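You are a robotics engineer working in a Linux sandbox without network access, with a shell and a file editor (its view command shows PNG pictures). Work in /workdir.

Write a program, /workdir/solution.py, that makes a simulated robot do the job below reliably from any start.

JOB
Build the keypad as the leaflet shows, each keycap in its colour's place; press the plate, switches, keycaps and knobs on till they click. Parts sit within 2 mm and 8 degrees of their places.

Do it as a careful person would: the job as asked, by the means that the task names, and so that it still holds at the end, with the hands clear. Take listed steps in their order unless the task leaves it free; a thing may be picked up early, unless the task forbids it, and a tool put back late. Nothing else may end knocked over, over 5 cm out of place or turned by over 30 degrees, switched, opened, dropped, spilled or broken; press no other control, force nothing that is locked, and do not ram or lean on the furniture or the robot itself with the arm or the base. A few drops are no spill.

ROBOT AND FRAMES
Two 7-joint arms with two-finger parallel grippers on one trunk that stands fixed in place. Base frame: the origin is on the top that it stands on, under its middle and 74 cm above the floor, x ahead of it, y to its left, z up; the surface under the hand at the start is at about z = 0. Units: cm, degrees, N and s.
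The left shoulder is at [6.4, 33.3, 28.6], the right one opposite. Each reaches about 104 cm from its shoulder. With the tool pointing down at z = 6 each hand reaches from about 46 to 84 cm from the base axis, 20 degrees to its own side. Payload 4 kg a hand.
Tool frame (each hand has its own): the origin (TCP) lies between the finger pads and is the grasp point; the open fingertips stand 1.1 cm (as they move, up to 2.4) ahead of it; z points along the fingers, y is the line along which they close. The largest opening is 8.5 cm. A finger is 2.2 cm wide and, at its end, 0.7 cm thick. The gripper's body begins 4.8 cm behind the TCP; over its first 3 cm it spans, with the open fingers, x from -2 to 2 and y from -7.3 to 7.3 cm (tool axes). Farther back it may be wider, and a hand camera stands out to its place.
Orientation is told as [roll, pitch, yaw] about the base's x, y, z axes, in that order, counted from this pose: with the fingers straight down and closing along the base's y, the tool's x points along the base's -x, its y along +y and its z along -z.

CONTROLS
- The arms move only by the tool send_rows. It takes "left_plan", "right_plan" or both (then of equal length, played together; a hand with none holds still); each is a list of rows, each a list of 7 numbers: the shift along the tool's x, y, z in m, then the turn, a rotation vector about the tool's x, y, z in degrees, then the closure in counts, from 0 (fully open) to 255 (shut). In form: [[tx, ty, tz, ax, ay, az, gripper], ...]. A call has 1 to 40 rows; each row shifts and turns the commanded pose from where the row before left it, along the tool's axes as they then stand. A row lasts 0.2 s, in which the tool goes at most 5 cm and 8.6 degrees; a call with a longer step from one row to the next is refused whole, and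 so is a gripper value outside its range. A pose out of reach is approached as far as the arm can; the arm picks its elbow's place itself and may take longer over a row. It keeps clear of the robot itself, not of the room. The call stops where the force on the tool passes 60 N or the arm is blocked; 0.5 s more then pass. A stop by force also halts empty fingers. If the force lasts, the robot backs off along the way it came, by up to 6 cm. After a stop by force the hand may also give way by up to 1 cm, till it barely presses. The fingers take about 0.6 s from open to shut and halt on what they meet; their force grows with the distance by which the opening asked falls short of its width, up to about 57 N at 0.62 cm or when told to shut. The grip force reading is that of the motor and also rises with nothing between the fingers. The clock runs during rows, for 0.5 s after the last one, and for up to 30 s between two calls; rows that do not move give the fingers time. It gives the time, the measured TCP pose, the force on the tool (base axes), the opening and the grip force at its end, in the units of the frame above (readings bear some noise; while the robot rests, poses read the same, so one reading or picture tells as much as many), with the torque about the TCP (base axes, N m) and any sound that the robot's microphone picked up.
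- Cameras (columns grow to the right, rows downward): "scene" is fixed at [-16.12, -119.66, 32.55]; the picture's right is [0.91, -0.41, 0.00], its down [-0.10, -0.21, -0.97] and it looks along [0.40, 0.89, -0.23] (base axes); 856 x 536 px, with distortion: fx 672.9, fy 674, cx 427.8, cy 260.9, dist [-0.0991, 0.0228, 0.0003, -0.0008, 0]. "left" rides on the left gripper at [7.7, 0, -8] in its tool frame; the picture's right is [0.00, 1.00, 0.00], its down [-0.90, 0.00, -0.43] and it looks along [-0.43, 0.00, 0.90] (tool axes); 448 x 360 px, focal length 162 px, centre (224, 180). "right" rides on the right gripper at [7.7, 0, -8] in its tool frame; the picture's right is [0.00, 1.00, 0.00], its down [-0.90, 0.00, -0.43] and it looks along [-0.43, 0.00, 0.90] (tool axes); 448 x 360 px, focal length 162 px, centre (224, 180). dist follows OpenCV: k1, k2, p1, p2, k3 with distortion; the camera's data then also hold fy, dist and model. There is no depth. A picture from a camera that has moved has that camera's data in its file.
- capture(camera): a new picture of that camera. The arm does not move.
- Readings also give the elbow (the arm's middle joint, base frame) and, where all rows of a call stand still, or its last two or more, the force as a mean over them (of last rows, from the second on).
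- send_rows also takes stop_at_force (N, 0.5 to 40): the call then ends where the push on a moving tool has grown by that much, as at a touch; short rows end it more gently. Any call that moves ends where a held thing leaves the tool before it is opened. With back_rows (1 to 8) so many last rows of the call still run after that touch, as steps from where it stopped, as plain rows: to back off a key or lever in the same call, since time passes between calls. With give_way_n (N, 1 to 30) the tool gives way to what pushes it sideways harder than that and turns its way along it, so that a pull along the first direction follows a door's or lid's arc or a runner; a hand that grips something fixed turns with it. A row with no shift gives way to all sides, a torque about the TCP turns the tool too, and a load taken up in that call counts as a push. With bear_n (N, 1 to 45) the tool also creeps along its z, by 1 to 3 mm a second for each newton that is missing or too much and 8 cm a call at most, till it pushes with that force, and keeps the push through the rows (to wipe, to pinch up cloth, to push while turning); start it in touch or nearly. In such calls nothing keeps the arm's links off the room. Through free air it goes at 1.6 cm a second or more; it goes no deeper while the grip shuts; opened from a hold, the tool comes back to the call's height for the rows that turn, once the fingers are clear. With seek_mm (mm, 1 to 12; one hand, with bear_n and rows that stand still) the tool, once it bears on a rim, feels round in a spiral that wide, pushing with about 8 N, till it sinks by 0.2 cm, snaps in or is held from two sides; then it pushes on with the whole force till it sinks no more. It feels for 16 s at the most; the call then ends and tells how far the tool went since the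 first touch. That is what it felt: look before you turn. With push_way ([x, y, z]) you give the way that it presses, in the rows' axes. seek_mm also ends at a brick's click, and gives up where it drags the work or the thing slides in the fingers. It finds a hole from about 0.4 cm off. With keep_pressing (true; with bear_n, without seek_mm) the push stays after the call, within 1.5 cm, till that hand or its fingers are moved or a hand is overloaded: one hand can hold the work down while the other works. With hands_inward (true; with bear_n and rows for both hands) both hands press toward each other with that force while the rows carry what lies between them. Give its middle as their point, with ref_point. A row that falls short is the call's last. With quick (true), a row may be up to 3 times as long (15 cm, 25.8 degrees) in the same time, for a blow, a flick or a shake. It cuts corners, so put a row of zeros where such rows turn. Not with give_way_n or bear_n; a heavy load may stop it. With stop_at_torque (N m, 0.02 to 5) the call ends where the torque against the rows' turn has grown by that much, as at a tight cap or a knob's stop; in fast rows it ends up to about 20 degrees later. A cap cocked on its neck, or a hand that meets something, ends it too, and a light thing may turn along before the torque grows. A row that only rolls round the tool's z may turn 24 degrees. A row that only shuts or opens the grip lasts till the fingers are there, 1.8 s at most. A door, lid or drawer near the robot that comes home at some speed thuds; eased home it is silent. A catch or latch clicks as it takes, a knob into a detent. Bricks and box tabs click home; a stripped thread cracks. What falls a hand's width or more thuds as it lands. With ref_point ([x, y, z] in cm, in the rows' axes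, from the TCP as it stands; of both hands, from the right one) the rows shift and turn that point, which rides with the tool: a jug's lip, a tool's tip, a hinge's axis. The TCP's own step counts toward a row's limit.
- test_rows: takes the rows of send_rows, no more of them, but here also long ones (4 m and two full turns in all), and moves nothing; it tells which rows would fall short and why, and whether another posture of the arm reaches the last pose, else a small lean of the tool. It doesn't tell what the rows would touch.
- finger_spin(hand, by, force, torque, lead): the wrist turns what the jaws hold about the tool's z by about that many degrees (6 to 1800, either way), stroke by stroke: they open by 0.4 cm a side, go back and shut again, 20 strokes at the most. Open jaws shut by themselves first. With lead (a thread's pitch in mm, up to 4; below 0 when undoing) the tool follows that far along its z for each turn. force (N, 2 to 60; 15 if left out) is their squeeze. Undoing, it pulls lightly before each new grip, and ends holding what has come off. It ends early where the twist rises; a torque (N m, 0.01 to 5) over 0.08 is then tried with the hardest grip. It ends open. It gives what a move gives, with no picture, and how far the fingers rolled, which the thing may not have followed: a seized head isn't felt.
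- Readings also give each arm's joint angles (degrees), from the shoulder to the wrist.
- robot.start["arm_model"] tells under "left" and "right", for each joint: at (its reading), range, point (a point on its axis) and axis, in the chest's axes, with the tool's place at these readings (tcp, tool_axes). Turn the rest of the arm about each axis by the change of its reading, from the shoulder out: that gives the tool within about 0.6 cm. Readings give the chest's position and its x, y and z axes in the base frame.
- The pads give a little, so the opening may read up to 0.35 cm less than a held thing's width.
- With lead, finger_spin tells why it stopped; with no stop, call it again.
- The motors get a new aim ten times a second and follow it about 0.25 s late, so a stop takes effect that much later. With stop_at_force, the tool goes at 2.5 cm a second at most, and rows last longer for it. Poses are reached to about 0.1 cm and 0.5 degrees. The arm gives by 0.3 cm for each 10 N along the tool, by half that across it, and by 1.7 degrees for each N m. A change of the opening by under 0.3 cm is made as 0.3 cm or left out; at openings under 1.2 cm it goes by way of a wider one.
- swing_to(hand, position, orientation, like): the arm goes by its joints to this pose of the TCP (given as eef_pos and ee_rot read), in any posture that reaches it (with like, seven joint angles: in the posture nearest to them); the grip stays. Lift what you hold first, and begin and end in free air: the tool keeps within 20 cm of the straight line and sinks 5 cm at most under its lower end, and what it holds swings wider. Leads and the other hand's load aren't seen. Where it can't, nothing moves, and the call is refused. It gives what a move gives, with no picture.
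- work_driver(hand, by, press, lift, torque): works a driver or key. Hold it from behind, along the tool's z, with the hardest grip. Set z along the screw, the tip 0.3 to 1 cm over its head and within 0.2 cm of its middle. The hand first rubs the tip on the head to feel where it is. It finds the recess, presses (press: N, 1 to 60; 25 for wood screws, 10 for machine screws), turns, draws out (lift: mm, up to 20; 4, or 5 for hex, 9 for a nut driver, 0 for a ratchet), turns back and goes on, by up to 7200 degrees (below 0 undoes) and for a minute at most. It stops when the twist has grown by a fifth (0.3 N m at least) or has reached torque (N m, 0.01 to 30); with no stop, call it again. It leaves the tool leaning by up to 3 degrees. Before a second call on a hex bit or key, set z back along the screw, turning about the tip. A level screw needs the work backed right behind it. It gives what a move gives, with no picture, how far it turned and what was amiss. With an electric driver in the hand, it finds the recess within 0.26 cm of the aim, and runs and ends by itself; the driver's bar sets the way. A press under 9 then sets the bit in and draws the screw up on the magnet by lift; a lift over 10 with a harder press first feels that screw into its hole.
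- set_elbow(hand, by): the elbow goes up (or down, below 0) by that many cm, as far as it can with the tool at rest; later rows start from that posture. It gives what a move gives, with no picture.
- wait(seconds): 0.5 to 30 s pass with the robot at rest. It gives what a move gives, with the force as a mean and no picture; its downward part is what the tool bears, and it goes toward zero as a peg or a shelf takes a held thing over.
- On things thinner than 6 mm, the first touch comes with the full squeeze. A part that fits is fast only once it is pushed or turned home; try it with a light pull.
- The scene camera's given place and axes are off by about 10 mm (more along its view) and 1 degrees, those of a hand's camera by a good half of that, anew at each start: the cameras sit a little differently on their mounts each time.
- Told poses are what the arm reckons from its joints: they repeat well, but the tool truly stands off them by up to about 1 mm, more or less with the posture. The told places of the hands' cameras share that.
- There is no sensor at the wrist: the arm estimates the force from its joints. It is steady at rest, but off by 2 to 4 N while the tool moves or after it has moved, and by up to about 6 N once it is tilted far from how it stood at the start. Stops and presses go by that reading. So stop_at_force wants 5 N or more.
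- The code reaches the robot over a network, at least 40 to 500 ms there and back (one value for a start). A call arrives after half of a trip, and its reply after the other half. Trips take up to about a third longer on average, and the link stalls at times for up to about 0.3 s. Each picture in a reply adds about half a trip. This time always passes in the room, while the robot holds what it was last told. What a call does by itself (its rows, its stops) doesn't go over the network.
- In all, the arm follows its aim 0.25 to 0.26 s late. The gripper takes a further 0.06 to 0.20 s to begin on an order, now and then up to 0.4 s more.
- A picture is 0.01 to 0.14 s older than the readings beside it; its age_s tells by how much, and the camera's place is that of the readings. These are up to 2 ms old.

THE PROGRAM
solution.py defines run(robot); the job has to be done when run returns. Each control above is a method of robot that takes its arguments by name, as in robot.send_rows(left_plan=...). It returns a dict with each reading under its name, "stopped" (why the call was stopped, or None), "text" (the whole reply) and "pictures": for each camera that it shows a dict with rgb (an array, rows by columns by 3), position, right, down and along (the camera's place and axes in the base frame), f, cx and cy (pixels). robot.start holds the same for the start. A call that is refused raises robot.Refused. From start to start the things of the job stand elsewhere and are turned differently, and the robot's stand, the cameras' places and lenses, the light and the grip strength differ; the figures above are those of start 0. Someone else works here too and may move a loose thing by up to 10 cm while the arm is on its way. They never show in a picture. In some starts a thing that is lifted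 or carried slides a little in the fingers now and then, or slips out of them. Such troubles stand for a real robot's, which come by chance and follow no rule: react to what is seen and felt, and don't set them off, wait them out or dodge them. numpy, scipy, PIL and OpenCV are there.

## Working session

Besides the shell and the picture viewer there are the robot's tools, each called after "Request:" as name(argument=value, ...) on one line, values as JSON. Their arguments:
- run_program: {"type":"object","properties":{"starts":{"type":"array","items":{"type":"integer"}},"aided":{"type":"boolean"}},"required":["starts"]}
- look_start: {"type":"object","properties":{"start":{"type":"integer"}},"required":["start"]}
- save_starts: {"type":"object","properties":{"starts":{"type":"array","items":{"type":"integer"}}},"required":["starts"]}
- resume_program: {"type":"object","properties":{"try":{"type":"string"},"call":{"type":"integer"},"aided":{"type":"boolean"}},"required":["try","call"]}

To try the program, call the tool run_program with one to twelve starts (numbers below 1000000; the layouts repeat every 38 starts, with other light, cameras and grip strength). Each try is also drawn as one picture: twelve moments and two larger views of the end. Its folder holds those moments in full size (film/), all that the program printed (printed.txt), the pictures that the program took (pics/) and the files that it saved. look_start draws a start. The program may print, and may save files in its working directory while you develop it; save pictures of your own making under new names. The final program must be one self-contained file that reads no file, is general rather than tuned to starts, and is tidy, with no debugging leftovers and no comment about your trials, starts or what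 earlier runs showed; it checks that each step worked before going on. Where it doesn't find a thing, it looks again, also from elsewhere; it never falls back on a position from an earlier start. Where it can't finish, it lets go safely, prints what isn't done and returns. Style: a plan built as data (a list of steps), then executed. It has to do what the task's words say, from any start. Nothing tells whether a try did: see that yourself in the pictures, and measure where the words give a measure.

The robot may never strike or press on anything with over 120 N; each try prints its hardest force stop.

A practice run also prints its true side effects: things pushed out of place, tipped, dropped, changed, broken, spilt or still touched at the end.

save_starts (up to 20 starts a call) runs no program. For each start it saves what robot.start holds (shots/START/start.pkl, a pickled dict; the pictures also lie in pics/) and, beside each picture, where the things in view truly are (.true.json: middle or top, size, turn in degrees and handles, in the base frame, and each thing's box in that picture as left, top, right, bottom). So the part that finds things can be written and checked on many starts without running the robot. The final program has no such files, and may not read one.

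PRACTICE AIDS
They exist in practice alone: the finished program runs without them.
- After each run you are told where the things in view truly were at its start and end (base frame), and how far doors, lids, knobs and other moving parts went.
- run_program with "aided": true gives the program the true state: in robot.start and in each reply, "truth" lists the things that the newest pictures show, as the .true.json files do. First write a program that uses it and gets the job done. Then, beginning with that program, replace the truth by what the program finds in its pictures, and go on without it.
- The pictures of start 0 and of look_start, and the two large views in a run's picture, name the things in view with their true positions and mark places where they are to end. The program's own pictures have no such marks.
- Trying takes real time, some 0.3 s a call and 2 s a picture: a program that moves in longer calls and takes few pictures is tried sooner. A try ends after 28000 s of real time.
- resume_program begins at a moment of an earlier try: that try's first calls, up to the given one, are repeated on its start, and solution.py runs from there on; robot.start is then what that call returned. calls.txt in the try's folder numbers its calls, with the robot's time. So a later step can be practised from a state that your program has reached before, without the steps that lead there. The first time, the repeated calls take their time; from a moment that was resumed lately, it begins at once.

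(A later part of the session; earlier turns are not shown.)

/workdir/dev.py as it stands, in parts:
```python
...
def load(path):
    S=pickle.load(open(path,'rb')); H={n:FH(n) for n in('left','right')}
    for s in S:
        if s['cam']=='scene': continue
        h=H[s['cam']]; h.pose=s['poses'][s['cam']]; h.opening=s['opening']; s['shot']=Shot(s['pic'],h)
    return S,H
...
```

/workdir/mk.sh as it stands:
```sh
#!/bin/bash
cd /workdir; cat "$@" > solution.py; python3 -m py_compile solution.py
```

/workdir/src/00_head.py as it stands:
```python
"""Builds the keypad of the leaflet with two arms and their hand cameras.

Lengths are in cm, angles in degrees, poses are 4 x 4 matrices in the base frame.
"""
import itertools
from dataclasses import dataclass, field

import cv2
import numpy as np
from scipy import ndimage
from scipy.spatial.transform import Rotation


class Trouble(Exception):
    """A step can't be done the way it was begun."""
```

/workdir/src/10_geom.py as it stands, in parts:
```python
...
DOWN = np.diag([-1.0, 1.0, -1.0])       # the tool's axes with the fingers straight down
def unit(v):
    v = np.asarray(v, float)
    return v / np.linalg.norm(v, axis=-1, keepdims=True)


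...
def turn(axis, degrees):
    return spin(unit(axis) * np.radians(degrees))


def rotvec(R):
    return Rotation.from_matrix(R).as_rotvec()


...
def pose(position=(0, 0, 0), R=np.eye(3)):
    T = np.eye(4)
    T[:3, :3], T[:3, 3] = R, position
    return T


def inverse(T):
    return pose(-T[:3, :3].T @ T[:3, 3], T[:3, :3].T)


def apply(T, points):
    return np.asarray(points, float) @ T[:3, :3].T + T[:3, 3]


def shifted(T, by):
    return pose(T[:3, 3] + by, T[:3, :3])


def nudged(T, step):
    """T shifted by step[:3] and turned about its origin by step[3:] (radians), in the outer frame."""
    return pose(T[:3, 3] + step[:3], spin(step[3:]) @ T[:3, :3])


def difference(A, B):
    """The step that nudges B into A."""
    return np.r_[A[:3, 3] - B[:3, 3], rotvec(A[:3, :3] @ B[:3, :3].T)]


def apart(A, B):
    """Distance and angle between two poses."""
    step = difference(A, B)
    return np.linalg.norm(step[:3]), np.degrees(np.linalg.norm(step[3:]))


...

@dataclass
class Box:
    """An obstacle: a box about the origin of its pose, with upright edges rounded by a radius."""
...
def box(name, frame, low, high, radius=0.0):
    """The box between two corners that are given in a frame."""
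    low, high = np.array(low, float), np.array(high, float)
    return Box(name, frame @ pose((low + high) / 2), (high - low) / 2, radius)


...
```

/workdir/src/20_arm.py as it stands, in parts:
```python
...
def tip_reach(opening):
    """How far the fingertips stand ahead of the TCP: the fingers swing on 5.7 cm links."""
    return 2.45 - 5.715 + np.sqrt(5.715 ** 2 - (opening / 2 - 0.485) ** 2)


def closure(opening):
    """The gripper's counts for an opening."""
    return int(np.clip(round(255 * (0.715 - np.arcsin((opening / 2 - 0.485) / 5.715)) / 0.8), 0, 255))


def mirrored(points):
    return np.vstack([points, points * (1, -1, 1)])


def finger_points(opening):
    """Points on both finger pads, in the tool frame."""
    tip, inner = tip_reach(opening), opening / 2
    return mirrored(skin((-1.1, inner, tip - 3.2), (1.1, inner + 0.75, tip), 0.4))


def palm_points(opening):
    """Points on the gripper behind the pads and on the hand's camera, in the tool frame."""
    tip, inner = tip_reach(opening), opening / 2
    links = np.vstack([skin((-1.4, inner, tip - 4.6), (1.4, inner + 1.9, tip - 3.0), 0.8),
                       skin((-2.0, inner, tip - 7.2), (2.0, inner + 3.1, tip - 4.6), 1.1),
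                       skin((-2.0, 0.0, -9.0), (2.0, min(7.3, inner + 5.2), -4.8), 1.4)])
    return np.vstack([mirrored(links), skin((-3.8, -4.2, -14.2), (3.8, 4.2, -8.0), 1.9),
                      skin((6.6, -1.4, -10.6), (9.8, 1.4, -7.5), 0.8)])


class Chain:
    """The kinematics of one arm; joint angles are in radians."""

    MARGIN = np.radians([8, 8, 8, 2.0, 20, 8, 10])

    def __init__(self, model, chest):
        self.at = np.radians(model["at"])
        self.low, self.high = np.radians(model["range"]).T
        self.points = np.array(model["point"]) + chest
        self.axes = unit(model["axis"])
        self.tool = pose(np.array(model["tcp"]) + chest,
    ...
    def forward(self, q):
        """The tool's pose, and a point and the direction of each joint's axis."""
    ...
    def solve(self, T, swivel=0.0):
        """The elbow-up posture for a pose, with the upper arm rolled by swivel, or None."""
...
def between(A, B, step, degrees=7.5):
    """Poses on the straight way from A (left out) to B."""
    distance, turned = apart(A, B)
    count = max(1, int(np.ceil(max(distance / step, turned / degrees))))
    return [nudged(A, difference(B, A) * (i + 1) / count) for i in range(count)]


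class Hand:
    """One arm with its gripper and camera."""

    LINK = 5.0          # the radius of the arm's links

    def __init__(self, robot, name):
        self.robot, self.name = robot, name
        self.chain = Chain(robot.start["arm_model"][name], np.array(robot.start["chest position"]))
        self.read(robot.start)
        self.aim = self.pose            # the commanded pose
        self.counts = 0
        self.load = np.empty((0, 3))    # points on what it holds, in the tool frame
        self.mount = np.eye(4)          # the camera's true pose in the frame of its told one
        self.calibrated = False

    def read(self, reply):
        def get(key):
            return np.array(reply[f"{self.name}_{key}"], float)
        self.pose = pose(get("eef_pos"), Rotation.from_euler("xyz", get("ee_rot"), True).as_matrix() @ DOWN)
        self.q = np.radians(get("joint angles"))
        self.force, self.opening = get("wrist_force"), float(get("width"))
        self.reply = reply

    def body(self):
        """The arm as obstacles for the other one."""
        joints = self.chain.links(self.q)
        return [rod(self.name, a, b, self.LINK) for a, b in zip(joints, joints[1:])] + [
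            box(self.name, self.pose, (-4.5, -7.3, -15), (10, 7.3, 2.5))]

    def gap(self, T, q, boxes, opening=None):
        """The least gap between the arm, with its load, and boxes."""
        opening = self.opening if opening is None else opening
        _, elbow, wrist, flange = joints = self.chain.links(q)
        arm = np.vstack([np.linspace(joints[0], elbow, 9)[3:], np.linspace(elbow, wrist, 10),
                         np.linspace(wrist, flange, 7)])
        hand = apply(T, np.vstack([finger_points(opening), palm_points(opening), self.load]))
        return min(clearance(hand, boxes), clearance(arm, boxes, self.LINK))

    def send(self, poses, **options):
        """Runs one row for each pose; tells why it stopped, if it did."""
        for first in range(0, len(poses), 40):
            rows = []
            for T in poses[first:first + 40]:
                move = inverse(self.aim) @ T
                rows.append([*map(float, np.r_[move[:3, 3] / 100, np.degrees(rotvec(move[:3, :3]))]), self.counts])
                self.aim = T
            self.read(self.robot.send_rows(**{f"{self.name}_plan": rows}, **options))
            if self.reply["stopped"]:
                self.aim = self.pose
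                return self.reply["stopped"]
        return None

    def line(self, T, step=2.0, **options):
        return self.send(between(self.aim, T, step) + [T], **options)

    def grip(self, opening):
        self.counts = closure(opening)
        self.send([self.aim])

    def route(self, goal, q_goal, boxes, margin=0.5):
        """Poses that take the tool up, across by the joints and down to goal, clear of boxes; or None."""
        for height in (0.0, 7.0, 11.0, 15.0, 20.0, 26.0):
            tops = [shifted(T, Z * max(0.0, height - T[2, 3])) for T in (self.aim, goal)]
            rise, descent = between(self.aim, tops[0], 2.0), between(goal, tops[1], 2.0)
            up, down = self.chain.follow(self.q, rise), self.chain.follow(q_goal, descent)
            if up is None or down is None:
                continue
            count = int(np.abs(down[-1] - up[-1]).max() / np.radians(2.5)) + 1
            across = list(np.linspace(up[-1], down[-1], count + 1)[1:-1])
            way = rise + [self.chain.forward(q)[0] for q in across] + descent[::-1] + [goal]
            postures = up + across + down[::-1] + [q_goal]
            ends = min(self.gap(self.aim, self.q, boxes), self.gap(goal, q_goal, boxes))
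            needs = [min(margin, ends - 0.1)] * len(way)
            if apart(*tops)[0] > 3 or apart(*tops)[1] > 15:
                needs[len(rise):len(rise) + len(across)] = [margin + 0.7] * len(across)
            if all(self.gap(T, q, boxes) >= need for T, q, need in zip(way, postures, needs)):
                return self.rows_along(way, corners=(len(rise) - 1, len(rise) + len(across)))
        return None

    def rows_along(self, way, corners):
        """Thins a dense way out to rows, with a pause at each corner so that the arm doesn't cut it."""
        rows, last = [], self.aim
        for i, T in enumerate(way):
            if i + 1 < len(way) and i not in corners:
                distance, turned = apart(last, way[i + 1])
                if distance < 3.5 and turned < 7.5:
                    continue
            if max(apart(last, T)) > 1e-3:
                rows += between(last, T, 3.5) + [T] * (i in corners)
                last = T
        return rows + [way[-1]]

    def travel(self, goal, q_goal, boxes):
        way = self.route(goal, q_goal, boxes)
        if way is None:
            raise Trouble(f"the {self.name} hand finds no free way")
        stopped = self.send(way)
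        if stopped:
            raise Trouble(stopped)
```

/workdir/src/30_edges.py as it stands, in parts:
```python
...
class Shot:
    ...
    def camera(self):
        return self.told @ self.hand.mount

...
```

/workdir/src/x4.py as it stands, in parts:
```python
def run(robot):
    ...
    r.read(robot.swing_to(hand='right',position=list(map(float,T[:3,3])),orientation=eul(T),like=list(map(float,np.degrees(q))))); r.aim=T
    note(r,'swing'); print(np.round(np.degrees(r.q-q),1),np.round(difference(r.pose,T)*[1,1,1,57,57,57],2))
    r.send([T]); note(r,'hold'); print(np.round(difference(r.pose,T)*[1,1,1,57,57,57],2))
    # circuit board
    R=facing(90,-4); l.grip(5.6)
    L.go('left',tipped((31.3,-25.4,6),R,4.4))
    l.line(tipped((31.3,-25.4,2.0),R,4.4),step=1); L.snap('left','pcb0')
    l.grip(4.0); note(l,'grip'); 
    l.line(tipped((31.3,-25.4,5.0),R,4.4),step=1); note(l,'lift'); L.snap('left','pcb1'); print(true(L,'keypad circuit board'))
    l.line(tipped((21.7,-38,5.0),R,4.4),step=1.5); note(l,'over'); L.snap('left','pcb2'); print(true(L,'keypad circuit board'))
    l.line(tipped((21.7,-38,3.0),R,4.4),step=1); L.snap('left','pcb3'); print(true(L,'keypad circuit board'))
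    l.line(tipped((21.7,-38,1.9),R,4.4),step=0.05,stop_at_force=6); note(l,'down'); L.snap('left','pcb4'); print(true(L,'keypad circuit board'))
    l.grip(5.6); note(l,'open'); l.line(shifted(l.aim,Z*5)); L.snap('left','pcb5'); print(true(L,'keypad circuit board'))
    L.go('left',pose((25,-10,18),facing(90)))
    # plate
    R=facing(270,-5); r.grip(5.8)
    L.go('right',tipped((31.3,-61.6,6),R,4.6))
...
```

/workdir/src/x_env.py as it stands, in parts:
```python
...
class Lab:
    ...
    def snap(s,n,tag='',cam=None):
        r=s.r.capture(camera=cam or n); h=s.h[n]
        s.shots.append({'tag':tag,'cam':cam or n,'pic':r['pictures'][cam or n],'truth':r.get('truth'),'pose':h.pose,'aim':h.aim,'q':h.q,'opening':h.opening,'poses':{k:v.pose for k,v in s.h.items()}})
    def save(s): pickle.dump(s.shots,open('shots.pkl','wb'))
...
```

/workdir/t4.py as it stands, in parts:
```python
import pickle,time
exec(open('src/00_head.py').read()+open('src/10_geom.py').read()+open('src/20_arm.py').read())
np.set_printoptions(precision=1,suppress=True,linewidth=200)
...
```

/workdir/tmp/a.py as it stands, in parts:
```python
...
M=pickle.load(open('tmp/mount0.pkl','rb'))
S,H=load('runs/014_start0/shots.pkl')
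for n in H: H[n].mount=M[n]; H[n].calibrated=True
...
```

View /workdir/tmp/m.png

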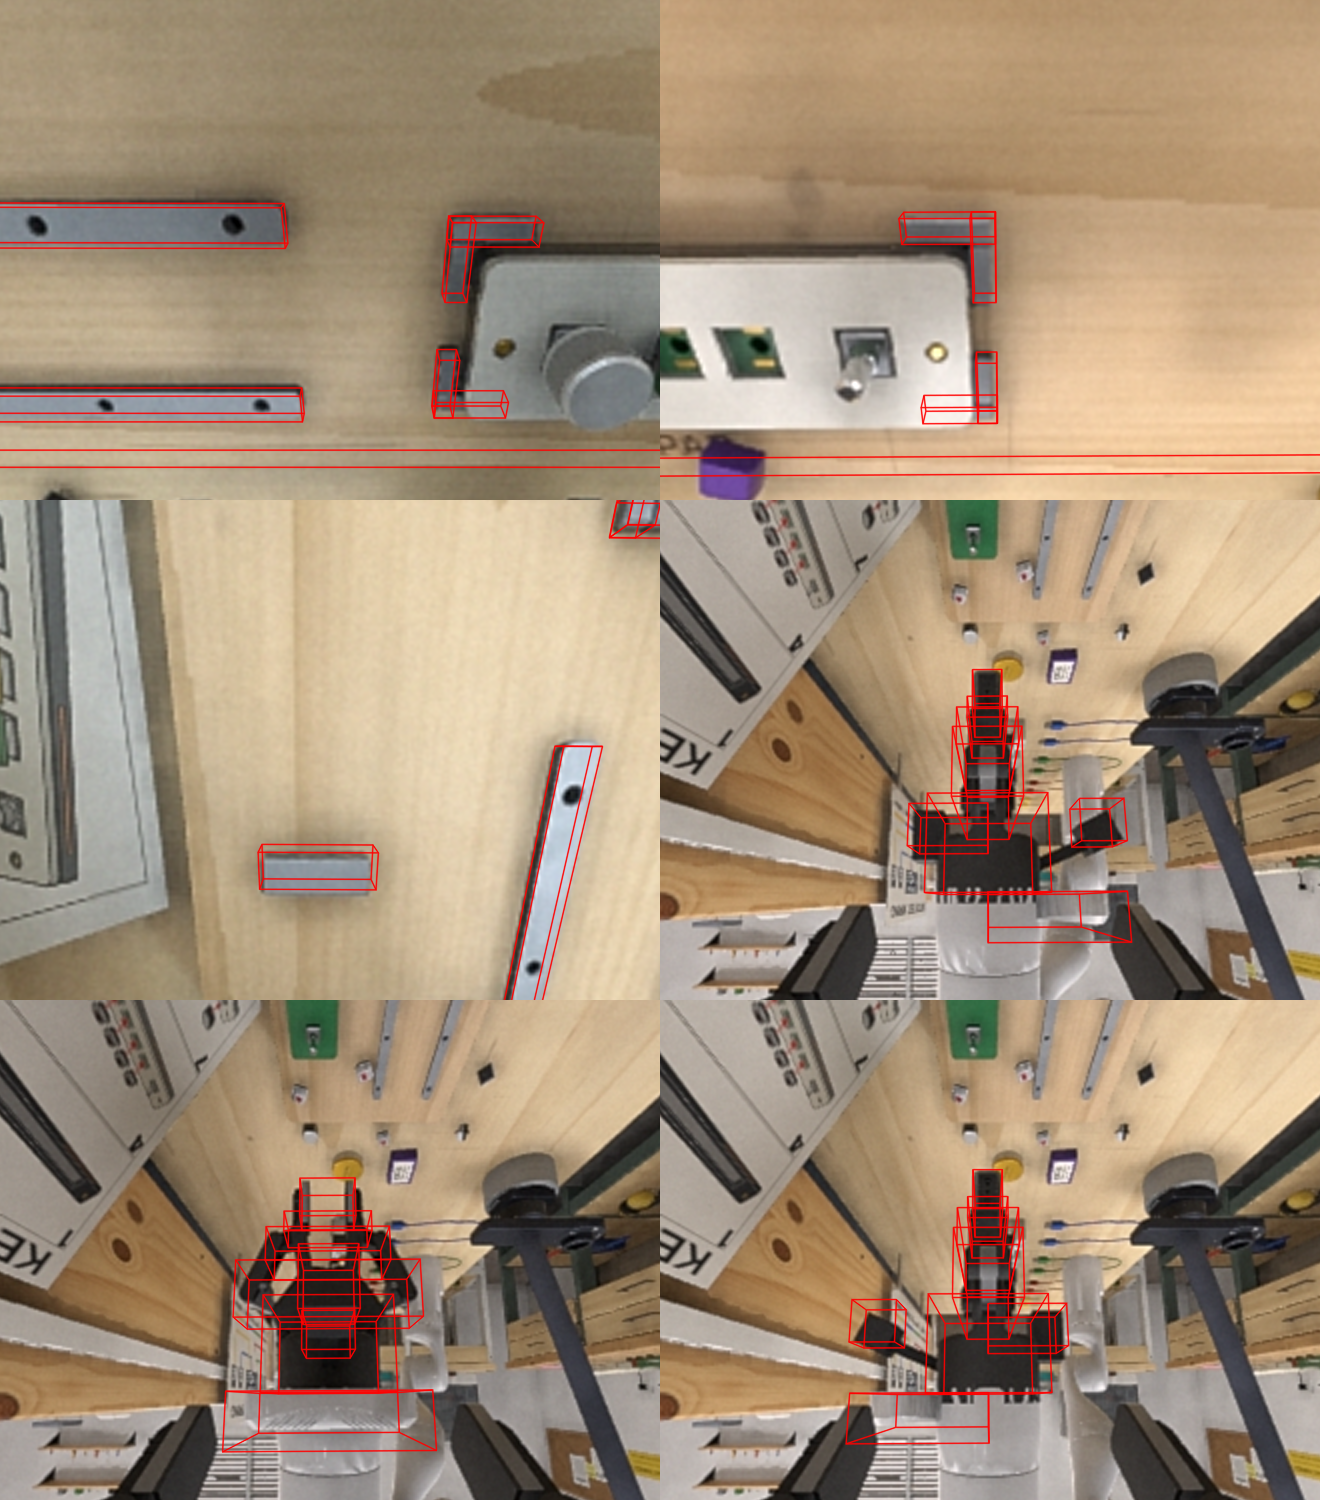

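```bash
cd /workdir && python3 - <<'E'
s=open('src/10_geom.py').read()
i=s.index('@dataclass\nclass Box')
s=s[:i]+'''def corners(low, high):
    return np.array(list(itertools.product(*zip(low, high))), float)


class Box:
    """An obstacle between two corners that are given in a frame; a radius rounds its upright edges."""

    def __init__(self, frame, low, high, radius=0.0):
        self.pose, self.half = frame @ pose(np.add(low, high) / 2), np.abs(np.subtract(high, low)) / 2
        self.radius, self.corners = radius, apply(frame, corners(low, high))

    def distance(self, points):
        d = np.abs((points - self.pose[:3, 3]) @ self.pose[:3, :3]) - self.half
        a, b, up = d[:, 0] + self.radius, d[:, 1] + self.radius, d[:, 2]
        side = np.hypot(np.maximum(a, 0), np.maximum(b, 0)) + np.minimum(np.maximum(a, b), 0) - self.radius
        return np.hypot(np.maximum(side, 0), np.maximum(up, 0)) + np.minimum(np.maximum(side, up), 0)


def rod(a, b, radius):
    along = unit(b - a)
    side = unit(np.cross(along, X if abs(along[0]) < 0.9 else Y))
    frame = pose(a, np.c_[side, np.cross(along, side), along])
    return Box(frame, (-radius, -radius, -radius / 2), (radius, radius, np.linalg.norm(b - a) + radius / 2), radius)


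def skin(low, high, spacing):
    """Points on the faces of a box."""
    ticks = [np.linspace(a, b, int(np.ceil((b - a) / spacing)) + 1) for a, b in zip(low, high)]
    points = np.stack(np.meshgrid(*ticks), -1).reshape(-1, 3)
    return points[(np.isclose(points, low) | np.isclose(points, high)).any(1)]


class Room:
    """A set of obstacles."""

    def __init__(self, things):
        self.things = list(things)
        self.low = np.array([thing.corners.min(0) for thing in self.things]).reshape(-1, 3)
        self.high = np.array([thing.corners.max(0) for thing in self.things]).reshape(-1, 3)

    def distance(self, points, far=2.0):
        """How far each point lies from the nearest obstacle, up to far."""
        flat = points.reshape(-1, 3)
        gaps = np.full(len(flat), far)
        if len(flat):
            near = (flat.min(0) - self.high < far).all(1) & (self.low - flat.max(0) < far).all(1)
            for i in np.flatnonzero(near):
                gaps = np.minimum(gaps, self.things[i].distance(flat))
        return gaps.reshape(points.shape[:-1])

    def gap(self, points, far=2.0):
        return self.distance(points, far).min(initial=far)


'''
open('src/10_geom.py','w').write(s)
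s=open('src/20_arm.py').read()
a=s.index('def closure'); b=s.index('class Chain')
s=s[:a]+'''def mirrored(points):
    return np.vstack([points, points * (1, -1, 1)])


@functools.lru_cache(None)
def finger_points(opening):
    """Points on both finger pads, in the tool frame."""
    tip, inner = tip_reach(opening), opening / 2
    return mirrored(skin((-1.1, inner, tip - 3.2), (1.1, inner + 0.75, tip), 0.4))


@functools.lru_cache(None)
def palm_points(opening):
    """Points on the gripper behind the pads, its fittings and the hand's camera, in the tool frame."""
    tip, inner = tip_reach(opening), opening / 2
    links = np.vstack([skin((-1.4, inner, tip - 4.6), (1.4, inner + 1.9, tip - 3.0), 0.8),
                       skin((-2.0, inner, tip - 7.2), (2.0, inner + 3.1, tip - 4.6), 1.1),
                       skin((-2.0, 0.0, -9.0), (2.0, min(7.3, inner + 5.2), -4.8), 1.4)])
    return np.vstack([mirrored(links), skin((-3.8, -4.2, -14.2), (3.8, 4.2, -8.0), 2.1),
                      skin((-5.5, -2.0, -11.0), (-3.8, 2.0, -8.0), 1.4),
                      skin((3.8, -5.0, -17.0), (7.6, 5.0, -14.2), 1.7),
                      skin((6.6, -1.4, -10.6), (9.8, 1.4, -7.3), 1.1)])


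def facing(yaw, lean=0.0, side=0.0):
    """The tool's axes with its camera toward the heading yaw, and the wrist leaning away from the camera."""
    return turn(Z, yaw + 180) @ turn(Y, lean) @ turn(X, side) @ DOWN


'''+s[b:]
a=s.index('class Hand:')
s=s[:a]+'''class Hand:
    """One arm with its gripper and camera."""

    LINK = 5.0          # the radius of the arm's links

    def __init__(self, robot, name):
        self.robot, self.name = robot, name
        self.chain = Chain(robot.start["arm_model"][name], np.array(robot.start["chest position"]))
        self.clicks = 0                 # how many parts it has heard snapping home
        self.read(robot.start)
        self.aim = self.pose            # the commanded pose
        self.counts = 0
        self.load = np.empty((0, 3))    # points on what it holds, in the tool frame
        self.mount = np.eye(4)          # the camera's true pose in the frame of its told one
        self.calibrated = False

    def read(self, reply):
        def get(key):
            return np.array(reply[f"{self.name}_{key}"], float)
        self.pose = pose(get("eef_pos"), Rotation.from_euler("xyz", get("ee_rot"), True).as_matrix() @ DOWN)
        self.q = np.radians(get("joint angles"))
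        self.force, self.opening = get("wrist_force"), float(get("width"))
        self.clicks += any(line.startswith("heard") and ("snap" in line or "click" in line)
                           for line in reply["text"].splitlines())
        self.reply = reply

    def body(self):
        """The arm as obstacles for the other one."""
        joints = self.chain.links(self.q)
        return [rod(a, b, self.LINK) for a, b in zip(joints, joints[1:])] + [
            Box(self.pose, (-5.5, -7.3, -17), (10, 7.3, 2.5))]

    def bulk_gap(self, T, q, room, opening):
        """The least gap between the room and the arm without its finger pads."""
        shoulder, elbow, wrist, flange = self.chain.links(q)
        arm = np.vstack([np.linspace(shoulder, elbow, 9)[4:], np.linspace(elbow, wrist, 10),
                         np.linspace(wrist, flange, 7)])
        return min(room.gap(apply(T, palm_points(round(opening, 1)))), room.gap(arm, self.LINK + 2) - self.LINK)

    def gap(self, T, q, room):
        """The least gap between the room and the arm as it is, with its load."""
        tips = np.vstack([finger_points(round(self.opening, 1)), self.load])
        return min(room.gap(apply(T, tips)), self.bulk_gap(T, q, room, self.opening))

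    def send(self, poses, **options):
        """Runs one row for each pose; tells why it stopped, if it did."""
        for first in range(0, len(poses), 40):
            rows = []
            for T in poses[first:first + 40]:
                move = inverse(self.aim) @ T
                rows.append([*map(float, np.r_[move[:3, 3] / 100, np.degrees(rotvec(move[:3, :3]))]), self.counts])
                self.aim = T
            self.read(self.robot.send_rows(**{f"{self.name}_plan": rows}, **options))
            if self.reply["stopped"]:
                self.aim = self.pose
                return self.reply["stopped"]
        return None

    def run(self, poses):
        """Runs through free air. The arm lands a little at random, so its aim is learnt over several landings."""
        stopped = self.send(poses + poses[-1:])
        if stopped:
            raise Trouble(stopped)
        distance, turned = apart(self.pose, self.aim)
        share = 1.0 if distance > 0.2 or turned > 0.8 else 0.4
        self.aim = nudged(self.aim, share * difference(self.pose, self.aim))

    def line(self, T, step=2.0):
        self.run(between(self.aim, T, step))

    def reach(self, T, step=2.0, tolerance=0.15):
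        """Goes straight to T, and lands again until it stands within the tolerance."""
        self.line(T, step)
        for _ in range(3):
            if apart(self.pose, T)[0] < tolerance:
                break
            self.run([shifted(T, 0.25 * Z), T])

    def grip(self, opening):
        self.counts = int(np.clip(round(255 * (1 - opening / 8.5)), 0, 255))
        return self.send([self.aim])

    def route(self, goal, room, margin=0.5):
        """A dense way to goal that is clear of the room, as legs: straight, or up, across by the joints and down."""
        q_goal = self.chain.solve(goal)
        if q_goal is None:
            return None
        need = min(margin, self.gap(self.aim, self.q, room) - 0.1, self.gap(goal, q_goal, room) - 0.1)

        def clear(way, postures, need):
            return all(self.gap(T, q, room) >= need for T, q in zip(way, postures))

        if np.abs(q_goal - self.q).max() < np.radians(50):
            way = between(self.aim, goal, 1.0, 4.0)
            postures = self.chain.follow(self.q, way)
            if postures is not None and clear(way, postures, need):
                return [way]
        for height in (7.5, 9.0, 12.0, 16.0, 21.0, 27.0):
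            tops = [shifted(T, Z * max(0.0, height - T[2, 3])) for T in (self.aim, goal)]
            rise, descent = between(self.aim, tops[0], 1.5), between(goal, tops[1], 1.5)
            up, down = self.chain.follow(self.q, rise), self.chain.follow(q_goal, descent)
            if up is None or down is None or not clear(rise + descent, up + down, need):
                continue
            count = int(np.abs(down[-1] - up[-1]).max() / np.radians(2.5)) + 1
            postures = np.linspace(up[-1], down[-1], count + 1)[1:]
            across = [self.chain.forward(q)[0] for q in postures]
            if clear(across, postures, min(margin + 0.7, self.gap(tops[0], up[-1], room) - 0.1)):
                return [rise, across, descent[::-1] + [goal]]
        return None

    def follow(self, legs):
        """Runs along legs in long rows. The elbow drifts sideways on the way, and is raised again at times."""
        rows, last, turned = [], self.aim, 0.0
        for leg in legs:
            for T, ahead in zip(leg, leg[1:] + [None]):
                if ahead is not None and np.all(np.less(apart(last, ahead), (3.5, 7.5))):
                    continue
                if max(apart(last, T)) > 0.02:
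                    turned += apart(last, T)[1]
                    rows += between(last, T, 3.5) + [T] * (ahead is None)
                    last = T
                if turned > 100:
                    self.run(rows)
                    self.raise_elbow()
                    rows, last, turned = [], self.aim, 0.0
        if rows:
            self.run(rows[:-1] or rows)
        self.raise_elbow()

    def raise_elbow(self):
        if abs(self.q[2]) > np.radians(25):
            self.read(self.robot.set_elbow(hand=self.name, by=20))

    def travel(self, goal, room):
        legs = self.route(goal, room)
        if legs is None:
            raise Trouble(f"the {self.name} hand finds no free way")
        self.follow(legs)


'''
open('src/20_arm.py','w').write(s)
s=open('src/00_head.py').read().replace('import itertools','import functools\nimport itertools')
open('src/00_head.py','w').write(s)
E
cat > src/y_lab.py <<'E'
import pickle, time
np.set_printoptions(precision=2,suppress=True,linewidth=200)
EYE=np.array([7.7,0,-8.])
def kit_boxes(K):
    B=[Box(K,(-5.7,-32,0),(13.3,32,1),1.0)]+[Box(K,(8,y-.5,1),(11.2,y+.5,2.2)) for y in(-18.9,-6.3,6.3,18.9)]+[Box(K,(x-.5,15.8,1),(x+.5,28.4,1.45)) for x in(-2.8,2.8)]
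    for a,b in itertools.product((1,-1),repeat=2): B+=[Box(K,(2.4*a,9.2*b,1),(3*a,11.5*b,1.7)),Box(K,(0.9*a,10.9*b,1),(3*a,11.5*b,1.7))]
    return B
def env(dy=0):
    I=np.eye(4); K=pose((0,dy,0))
    return [Box(I,(-10,-110,-5),(56,100,0)),Box(K,(10,-79,0),(39,-2,3)),
      Box(K,(29,-42,0),(33.6,-19,4.9)),
      Box(K@pose((35.5,-43,0),turn(Y,33)),(-0.5,-23,0),(6,23,32)),
      Box(I,(52,-75,0),(60,100,37)),Box(K,(45,8,0),(52,45,45)),Box(K,(10,4,0),(45,60,8)),
      Box(K,(15.5,-92,0),(31,-79.4,7.7)),
      Box(pose((6,-33,0)),(-5,-5,0),(5,5,34),5),Box(pose((6,33,0)),(-5,-5,0),(5,5,34),5),
      Box(I,(-13,-6.5,0),(7.5,6.5,13)),rod(np.array([0,0,12.]),np.array([-16,0,80.]),2.5)]
STANCES=np.array([facing(yaw,lean,side) for yaw in range(0,360,15) for lean in(-30,-15,0,15,30) for side in(-20,0,20)])
def stance(h,eye,target,room,prefer=None):
    prefer=h.aim[:3,:3] if prefer is None else prefer
    ray=unit(target-eye)@STANCES
    ahead,aside=np.degrees(np.arctan2(-ray[:,0],ray[:,2])),np.degrees(np.arcsin(ray[:,1]))
    turned=np.degrees(np.arccos(np.clip((np.einsum('nij,ij->n',STANCES,prefer)-1)/2,-1,1)))
    cost=0.4*turned+np.degrees(np.arccos(-STANCES[:,2,2]))*0.7+np.hypot(ahead-12,aside)
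    for i in np.argsort(cost):
        if -12<ahead[i]<28 and abs(aside[i])<35:
            T=pose(eye-STANCES[i]@EYE,STANCES[i]); q=h.chain.solve(T)
            if q is not None and h.gap(T,q,room)>0.9: return T
class Lab:
    def __init__(s,robot):
        s.r=robot; s.h={n:Hand(robot,n) for n in('left','right')}; s.shots=[]; s.things={}
        s.note(robot.start.get('truth'))
        t=[x for x in robot.start['truth'] if x['name']=='keypad circuit board'][0]
        s.dy=round(t['centre'][1]+30.4); s.env=env(s.dy)
    def note(s,truth):
        for t in truth or []:
            if not any(k[0]==t['name'] and np.linalg.norm(np.subtract(k[1],t['centre']))<1 for k in s.things): s.things[(t['name'],tuple(t['centre']))]=t
    def room(s,n): return Room(s.env+s.h['left' if n=='right' else 'right'].body())
    def go(s,n,T):
        h=s.h[n]; t0=h.reply['t']; c=time.process_time()
        try: h.travel(T,s.room(n))
        except Trouble as e: print('trouble',e); return False
        print(n,'dt %.1f cpu %.1f'%(h.reply['t']-t0,time.process_time()-c),T[:3,3],'err',difference(h.pose,T)*[1,1,1,57,57,57],'q',np.round(np.degrees(h.q)))
        return True
    def look(s,n,eye,target,tag,prefer=None):
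        T=stance(s.h[n],np.array(eye,float),np.array(target,float),s.room(n),prefer)
        if T is None: print('no stance',n,eye); return
        if s.go(n,T): s.snap(n,tag)
    def snap(s,n,tag=''):
        r=s.r.capture(camera=n); h=s.h[n]; s.note(r.get('truth'))
        s.shots.append({'tag':tag,'cam':n,'pic':r['pictures'][n],'truth':r.get('truth'),'pose':h.pose,'aim':h.aim,'q':h.q,'opening':h.opening,'poses':{k:v.pose for k,v in s.h.items()}})
    def save(s): pickle.dump(s.shots,open('shots.pkl','wb'))
E
cat > src/y1.py <<'E'
def run(robot):
    t0=time.time(); L=Lab(robot); d=np.array([0,L.dy,0.])
    PARK={'left':pose((29,17,26),facing(270)),'right':pose((14,-68,26),facing(180))}
    def parts(n):
        P=[t for t in L.things.values() if t['name'] in('key switch','square keycap','encoder knob') and (t['centre'][1]-L.dy>-32)==(n=='left')]
        for t in sorted(P,key=lambda t:t['centre'][1]):
            c=np.array(t['centre'])
            for az in (90,210,330): L.look(n,c+14*(turn(Z,az)@turn(Y,-55)@X),c,('part',t['name'],tuple(t['centre'])))
    L.go('left',PARK['left'])
    n='right'
    L.look(n,(28,-48,36),(25,-43,0),'lookout')
    for y in (-75,-60,-45,-30): L.look(n,d+(32,y,20),d+(28,y,0),'survey',facing(0))
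    for y,yaw in ((-28,90),(-35,270),(-52,270),(-58,90)): L.look(n,d+(30,y,15),d+(29,y+(3 if yaw==270 else -3),2),'cal',facing(yaw))
    for y in (-30,-45,-60,-75): L.look(n,d+(15,y,20),d+(18,y,0),'survey')
    parts(n); L.go(n,PARK[n])
    n='left'
    for y in (0,-15,-30): L.look(n,d+(15,y,20),d+(18,y,0),'survey',facing(180))
    for y,yaw in ((-35,270),(-32,225),(-26,90),(-30,0)): L.look(n,d+(30,y,15),d+(29,y+(3 if yaw>200 else -3),2),'cal',facing(yaw))
    for y in (-15,0): L.look(n,d+(32,y,20),d+(28,y,0),'survey',facing(0))
    parts(n)
    L.save(); print('real',time.time()-t0)
E
./mk.sh src/00_head.py src/10_geom.py src/20_arm.py src/y_lab.py src/y1.py
```

```text
(no output)
```

Request:
run_program(starts=[1], aided=true)

```text
start 1: the program ran to its end; ended at 435 s after 190 calls; force stops 0; side effects: none; picture: runs/015_start1/film.png
truly, at the start (base frame, cm): keypad circuit board middle [31.3, -30.4, 3.5], turned -90.0 degrees; switch plate middle [31.3, -55.6, 2.5], turned -90.0 degrees; key switch middle [26.6, -40.0, 1.9], turned 83.0 degrees; key switch middle [14.3, -35.8, 0.7], turned -132.0 degrees; key switch middle [12.0, -48.8, 0.8], turned -80.0 degrees; key switch middle [29.7, -8.9, 0.7], turned 177.0 degrees; key switch middle [16.6, -33.9, 1.9], turned 6.0 degrees; key switch middle [16.4, -9.7, 0.9], turned -60.0 degrees; square keycap middle [27.8, -48.6, 1.6], turned -93.0 degrees; square keycap middle [23.1, -76.9, 0.6], turned -92.0 degrees; square keycap middle [28.7, -70.0, 1.6], turned 139.0 degrees; square keycap middle [35.1, -78.3, 0.6], turned -117.0 degrees; square keycap middle [13.5, -57.0, 0.6], turned -119.0 degrees; square keycap middle [29.7, -76.8, 0.6], turned -80.0 degrees; encoder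 knob middle [33.1, -9.9, 1.0], turned -1.0 degrees; encoder knob middle [21.0, -73.5, 1.9], turned -176.0 degrees
truly, at the end (base frame, cm): keypad circuit board middle [31.3, -30.4, 3.5], turned -90.0 degrees; switch plate middle [31.3, -55.6, 2.5], turned -90.0 degrees; key switch middle [26.6, -40.0, 1.9], turned 83.0 degrees; key switch middle [14.3, -35.8, 0.7], turned -132.0 degrees; key switch middle [12.0, -48.8, 0.8], turned -80.0 degrees; key switch middle [29.7, -8.9, 0.7], turned 177.0 degrees; key switch middle [16.6, -33.9, 1.9], turned 6.0 degrees; key switch middle [16.4, -9.7, 0.9], turned -60.0 degrees; square keycap middle [27.8, -48.6, 1.6], turned -93.0 degrees; square keycap middle [23.1, -76.9, 0.6], turned -92.0 degrees; square keycap middle [28.7, -70.0, 1.6], turned 139.0 degrees; square keycap middle [35.1, -78.3, 0.6], turned -117.0 degrees; square keycap middle [13.5, -57.0, 0.6], turned -119.0 degrees; square keycap middle [29.7, -76.8, 0.6], turned -80.0 degrees; encoder knob middle [33.1, -9.9, 1.0], turned -1.0 degrees; encoder knob middle [21.0, -73.5, 1.9], turned -176.0 degrees
.6  -25.87  13.37]
no stance right [  9.65 -37.92  13.37]
right dt 1.5 cpu 0.0 [ 18.48 -29.56   8.1 ] err [ 0.02  0.03 -0.01  0.17 -0.25  0.02] q [ -4.  25.  -1. 142. -12.  37. -59.]
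right dt 7.7 cpu 0.0 [ 14. -68.  26.] err [0.01 0.03 0.03 0.   0.1  0.  ] q [-42.  11.  42. 106.  -8.  66. -93.]
left dt 317.0 cpu 0.0 [22.7 -0.  12. ] err [-0.05  0.01 -0.07  0.3   0.1  -0.2 ] q [ 54.  25. -13. 116.   8.  40. 109.]
left dt 2.1 cpu 0.0 [ 22.7 -15.   12. ] err [ 0.03  0.06 -0.01  0.1   0.1  -0.1 ] q [ 64.  38. -12.  89.   9.  54. 102.]
left dt 2.1 cpu 0.0 [ 22.7 -30.   12. ] err [ 0.   -0.01  0.03  0.1   0.1  -0.1 ] q [ 71.  57. -10.  50.   8.  74. 101.]
left dt 4.5 cpu 0.0 [ 30.  -27.3   7. ] err [ 0.07  0.05 -0.04  0.    0.   -0.1 ] q [72. 59.  9. 55. -8. 67. 26.]
left dt 1.3 cpu 0.0 [ 31.99 -24.56   7.  ] err [ 0.03  0.03  0.06 -0.03 -0.1   0.  ] q [68. 56.  5. 60. -4. 64. 42.]
left dt 10.4 cpu 0.1 [ 30.  -33.7   7. ] err [ 0.06 -0.02  0.09 -0.1  -0.2  -0.1 ] q [  74.   71.   20.   28.  -19.   83. -155.]
left dt 4.9 cpu 0.0 [ 22.3 -30.    7. ] err [-0.04 -0.01 -0.03 -0.1  -0.    0.1 ] q [ 77.  59.   4.  54.  -4.  67. -74.]
left dt 2.1 cpu 0.0 [ 24.3 -15.   12. ] err [-0.02  0.02  0.02 -0.1  -0.    0.1 ] q [ 71.  38.   3.  88.  -3.  54. -67.]
left dt 1.9 cpu 0.0 [24.3  0.  12. ] err [-0.02  0.06  0.07 -0.1  -0.    0.1 ] q [ 63.  24.   3. 115.  -2.  40. -59.]
left dt 2.8 cpu 0.0 [26.34 -8.93  7.2 ] err [-0.02 -0.01  0.01  0.35 -0.03 -0.08] q [ 40.  35. -19. 121. -39.   9. -49.]
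left dt 11.7 cpu 0.2 [ 35.92 -13.7    7.2 ] err [-0.08  0.04  0.01  0.19 -0.05  0.05] q [ 60.  54. -20.  74.  41.  70.  99.]
left dt 9.8 cpu 0.1 [32.99 -7.16  7.2 ] err [-0.01 -0.   -0.04 -0.17 -0.1   0.  ] q [ 43.  52.  -5.  77. -13.  71.  17.]
left dt 8.3 cpu 0.1 [ 16.4  -11.18   6.63] err [-0.02 -0.01  0.03 -0.1  -0.    0.  ] q [  89.   33.   21.  120.  -49.   21. -118.]
left dt 14.3 cpu 0.2 [ 19.22 -13.5    7.1 ] err [-0.02  0.01  0.04  0.09 -0.02  0.13] q [83. 49. -6. 83. 26. 66. 90.]
left dt 8.1 cpu 0.0 [18.28 -5.36  7.1 ] err [0.02 0.04 0.03 0.1  0.03 0.  ] q [ 66.  44.   9.  96. -24.  63.  29.]
left dt 7.3 cpu 0.0 [22.94 -7.93  6.9 ] err [ 0.01  0.01 -0.02  0.22  0.01 -0.15] q [ 64.  32.   9. 127. -87.  20.  -6.]
left dt 13.4 cpu 0.1 [ 32.52 -12.7    6.9 ] err [-0.02  0.03 -0.04 -0.03 -0.1   0.1 ] q [ 73.  50.   1.  80.  25.  62. 105.]
left dt 8.7 cpu 0.1 [31.58 -4.56  6.9 ] err [-0.02  0.03  0.01  0.17  0.14 -0.07] q [ 56.  51.  15.  80. -22.  75.  39.]
real 332.23663687705994
```

```bash
cd /workdir && head -42 runs/015_start1/printed.txt | cut -c1-150; awk '{print $2,$4}' runs/015_start1/calls.txt | awk 'NR>1{d[$2]+=$1-p; c[$2]++} {p=$1} END{for(k in d) print k,c[k],d[k]}'
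```

```text
left dt 3.8 cpu 0.0 [29. 17. 26.] err [-0.03  0.1  -0.03 -0.2  -0.    0.1 ] q [ 41.  -1.   6. 117.  -0.  64.  56.]
right dt 7.2 cpu 0.0 [ 35.7 -48.   28. ] err [-0.04  0.03 -0.02 -0.1   0.    0.  ] q [ -31.    6.   -5.  106.    1.   68. -154.]
right dt 9.5 cpu 0.1 [ 24.3 -75.   12. ] err [ 0.01 -0.06  0.02  0.2   0.    0.  ] q [-69.  33.  -3.  99.   2.  48.  65.]
right dt 1.9 cpu 0.0 [ 24.3 -60.   12. ] err [ 0.01  0.04 -0.03  0.    0.    0.  ] q [-59.  20.  -4. 124.   2.  36.  54.]
right dt 2.0 cpu 0.0 [ 24.3 -45.   12. ] err [-0.07  0.   -0.06  0.    0.    0.  ] q [-41.   9.  -8. 142.   2.  30.  31.]
right dt 2.6 cpu 0.0 [ 26.56 -24.56  12.  ] err [-0.02  0.01  0.01 -0.14  0.   -0.1 ] q [ 43.   9.  23. 142.  -7.  30. -59.]
right dt 6.3 cpu 0.1 [ 30.  -35.7   7. ] err [ 0.03 -0.01  0.   -0.3  -0.1   0.1 ] q [-15.  21. -11. 142.  14.  18.  81.]
right dt 8.8 cpu 0.1 [ 30.  -27.3   7. ] err [-0.    0.04 -0.01 -0.1   0.1  -0.  ] q [ 36.  22.  30. 142. -31.  21. -69.]
right dt 3.8 cpu 0.0 [ 30.  -44.3   7. ] err [ 0.03 -0.05  0.04 -0.1  -0.    0.2 ] q [ -4.  23.  28. 139. -28.  23. -34.]
right dt 8.7 cpu 0.1 [ 30.  -65.7   7. ] err [-0.05  0.04  0.    0.1   0.1  -0.2 ] q [-71.  36. -24. 112.  23.  37. 122.]
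right dt 5.1 cpu 0.0 [ 16.95 -35.82  10.75] err [-0.02  0.03 -0.09 -0.14 -0.14  0.  ] q [-26.  22. -31. 142.  18.  46. 117.]
right dt 17.2 cpu 0.1 [ 21.67 -48.85  12.  ] err [-0.01 -0.01 -0.03 -0.1  -0.17 -0.1 ] q [ -13.   10.   38.  142.  -12.   31. -150.]
right dt 3.5 cpu 0.0 [ 21.67 -63.85  12.  ] err [0.01 0.   0.03 0.   0.   0.3 ] q [ -51.   22.   16.  121.   -9.   38. -136.]
right dt 2.1 cpu 0.0 [ 21.67 -78.85  12.  ] err [-0.06  0.03  0.02  0.14  0.04  0.3 ] q [ -62.   35.   15.   95.  -11.   51. -129.]
right dt 17.8 cpu 0.2 [ 39.8  -78.84   6.8 ] err [ 0.01 -0.02  0.01  0.    0.   -0.4 ] q [-54.  45. -17.  96.  57.  40. 129.]
right dt 17.0 cpu 0.2 [ 37.92 -82.1    6.8 ] err [ 0.02  0.01 -0.04  0.19 -0.05  0.05] q [ -59.   58.   22.   67.  -44.   75. -101.]
right dt 13.7 cpu 0.1 [ 42.05 -87.68   2.35] err [ 0.01  0.03 -0.01 -0.1   0.1   0.03] q [-62.  79. -15.  20.   7.  94. 148.]
trouble the right hand finds no free way
trouble the right hand finds no free way
trouble the right hand finds no free way
right dt 5.3 cpu 0.0 [ 36.46 -75.83   6.8 ] err [ 0.03  0.03  0.03  0.    0.   -0.2 ] q [-46.  38.  -0. 111.  55.  19. 142.]
right dt 16.0 cpu 0.2 [ 33.05 -78.05   8.99] err [ 0.05 -0.01  0.01  0.11 -0.07  0.05] q [-69.  44.  12.  94. -48.  56. -55.]
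right dt 3.5 cpu 0.0 [ 40.16 -73.44   4.55] err [-0.04  0.01  0.04 -0.21  0.07 -0.2 ] q [-39.  61.  23.  62. -17.  81. -75.]
right dt 4.2 cpu 0.0 [ 28.44 -63.48   5.37] err [-0.06 -0.    0.02  0.12 -0.07  0.4 ] q [-43.  33.  16. 119. -17.  30. -94.]
right dt 1.8 cpu 0.0 [ 22.28 -72.76   7.63] err [-0.04 -0.01 -0.05 -0.05  0.09  0.1 ] q [-78.  37.  -0. 105. -20.  45. -56.]
right dt 1.9 cpu 0.0 [ 33.4  -72.07   5.37] err [ 0.05 -0.03  0.05  0.28 -0.   -0.3 ] q [-50.  41.   8.  99.  -8.  41. -73.]
right dt 12.9 cpu 0.1 [ 31.02 -71.46   7.8 ] err [-0.   -0.05 -0.01 -0.09 -0.05 -0.2 ] q [-55.  37. -19. 113.  61.  42. 106.]
right dt 17.7 cpu 0.1 [ 30.93 -71.55   7.33] err [ 0.03  0.02  0.01 -0.05  0.19  0.  ] q [-53.  38.  21. 107. -42.  44. -63.]
right dt 6.0 cpu 0.1 [ 30.58 -65.66   7.8 ] err [ 0.02  0.02  0.02 -0.19 -0.05  0.1 ] q [-38.  46.  12.  90.   3.  67. -26.]
right dt 7.3 cpu 0.0 [  8.43 -57.33   6.8 ] err [-0.07 -0.01  0.02 -0.17  0.14 -0.03] q [-59.  28.  -7. 143.  60.  32.  67.]
right dt 22.3 cpu 0.2 [ 11.18 -67.74   4.55] err [-0.02 -0.01 -0.01  0.07  0.12  0.1 ] q [ -81.   38.   23.  120.  -48.   45. -113.]
right dt 12.4 cpu 0.1 [ 10.68 -60.8    6.8 ] err [ 0.02  0.    0.05 -0.12  0.07  0.03] q [-76.  36. -11. 117.  22.  53.  61.]
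no stance right [ 12.   -40.77  12.27]
right dt 12.7 cpu 0.1 [ 11.27 -58.12   4.75] err [-0.1   0.01 -0.    0.14 -0.04  0.1 ] q [-77.  34.  28. 133. -48.  42. -94.]
right dt 13.5 cpu 0.1 [  9.18 -52.6    7.  ] err [0.01 0.01 0.07 0.   0.   0.  ] q [-82.  33. -23. 131.  29.  47.  47.]
right dt 7.6 cpu 0.0 [ 30.26 -49.75   7.33] err [-0.    0.05  0.01 -0.19 -0.05 -0.2 ] q [-45.  26. -30. 142.  77.  26.  50.]
right dt 5.1 cpu 0.1 [ 22.84 -60.05   5.07] err [-0.01  0.04 -0.01  0.03 -0.1  -0.1 ] q [-75.  31. -22. 129.  29.  24. 134.]
right dt 3.9 cpu 0.0 [ 29.31 -58.06   5.07] err [ 0.01 -0.05 -0.05  0.07  0.07 -0.1 ] q [-52.  31.  -6. 125.   7.  24.  85.]
right dt 2.3 cpu 0.1 [ 21.53 -40.33   8.1 ] err [-0.09 -0.01  0.02  0.07 -0.12  0.13] q [ -8.  26.  -3. 137.  18.  41.  62.]
right dt 17.3 cpu 0.1 [ 29.03 -41.28   8.1 ] err [-0.05  0.01  0.03 -0.19 -0.1  -0.15] q [-39.  25.  16. 143. -58.  36. -69.]
right dt 5.4 cpu 0.1 [ 30.82 -34.63   8.1 ] err [-0.01  0.03  0.   -0.1  -0.1   0.17] q [-12.  32.   4. 121. -13.  51. -61.]
no stance right [ 14.3  -27.77  12.17]
send_rows 104 389.5
set_elbow 29 36.9
capture 56 4.4
```

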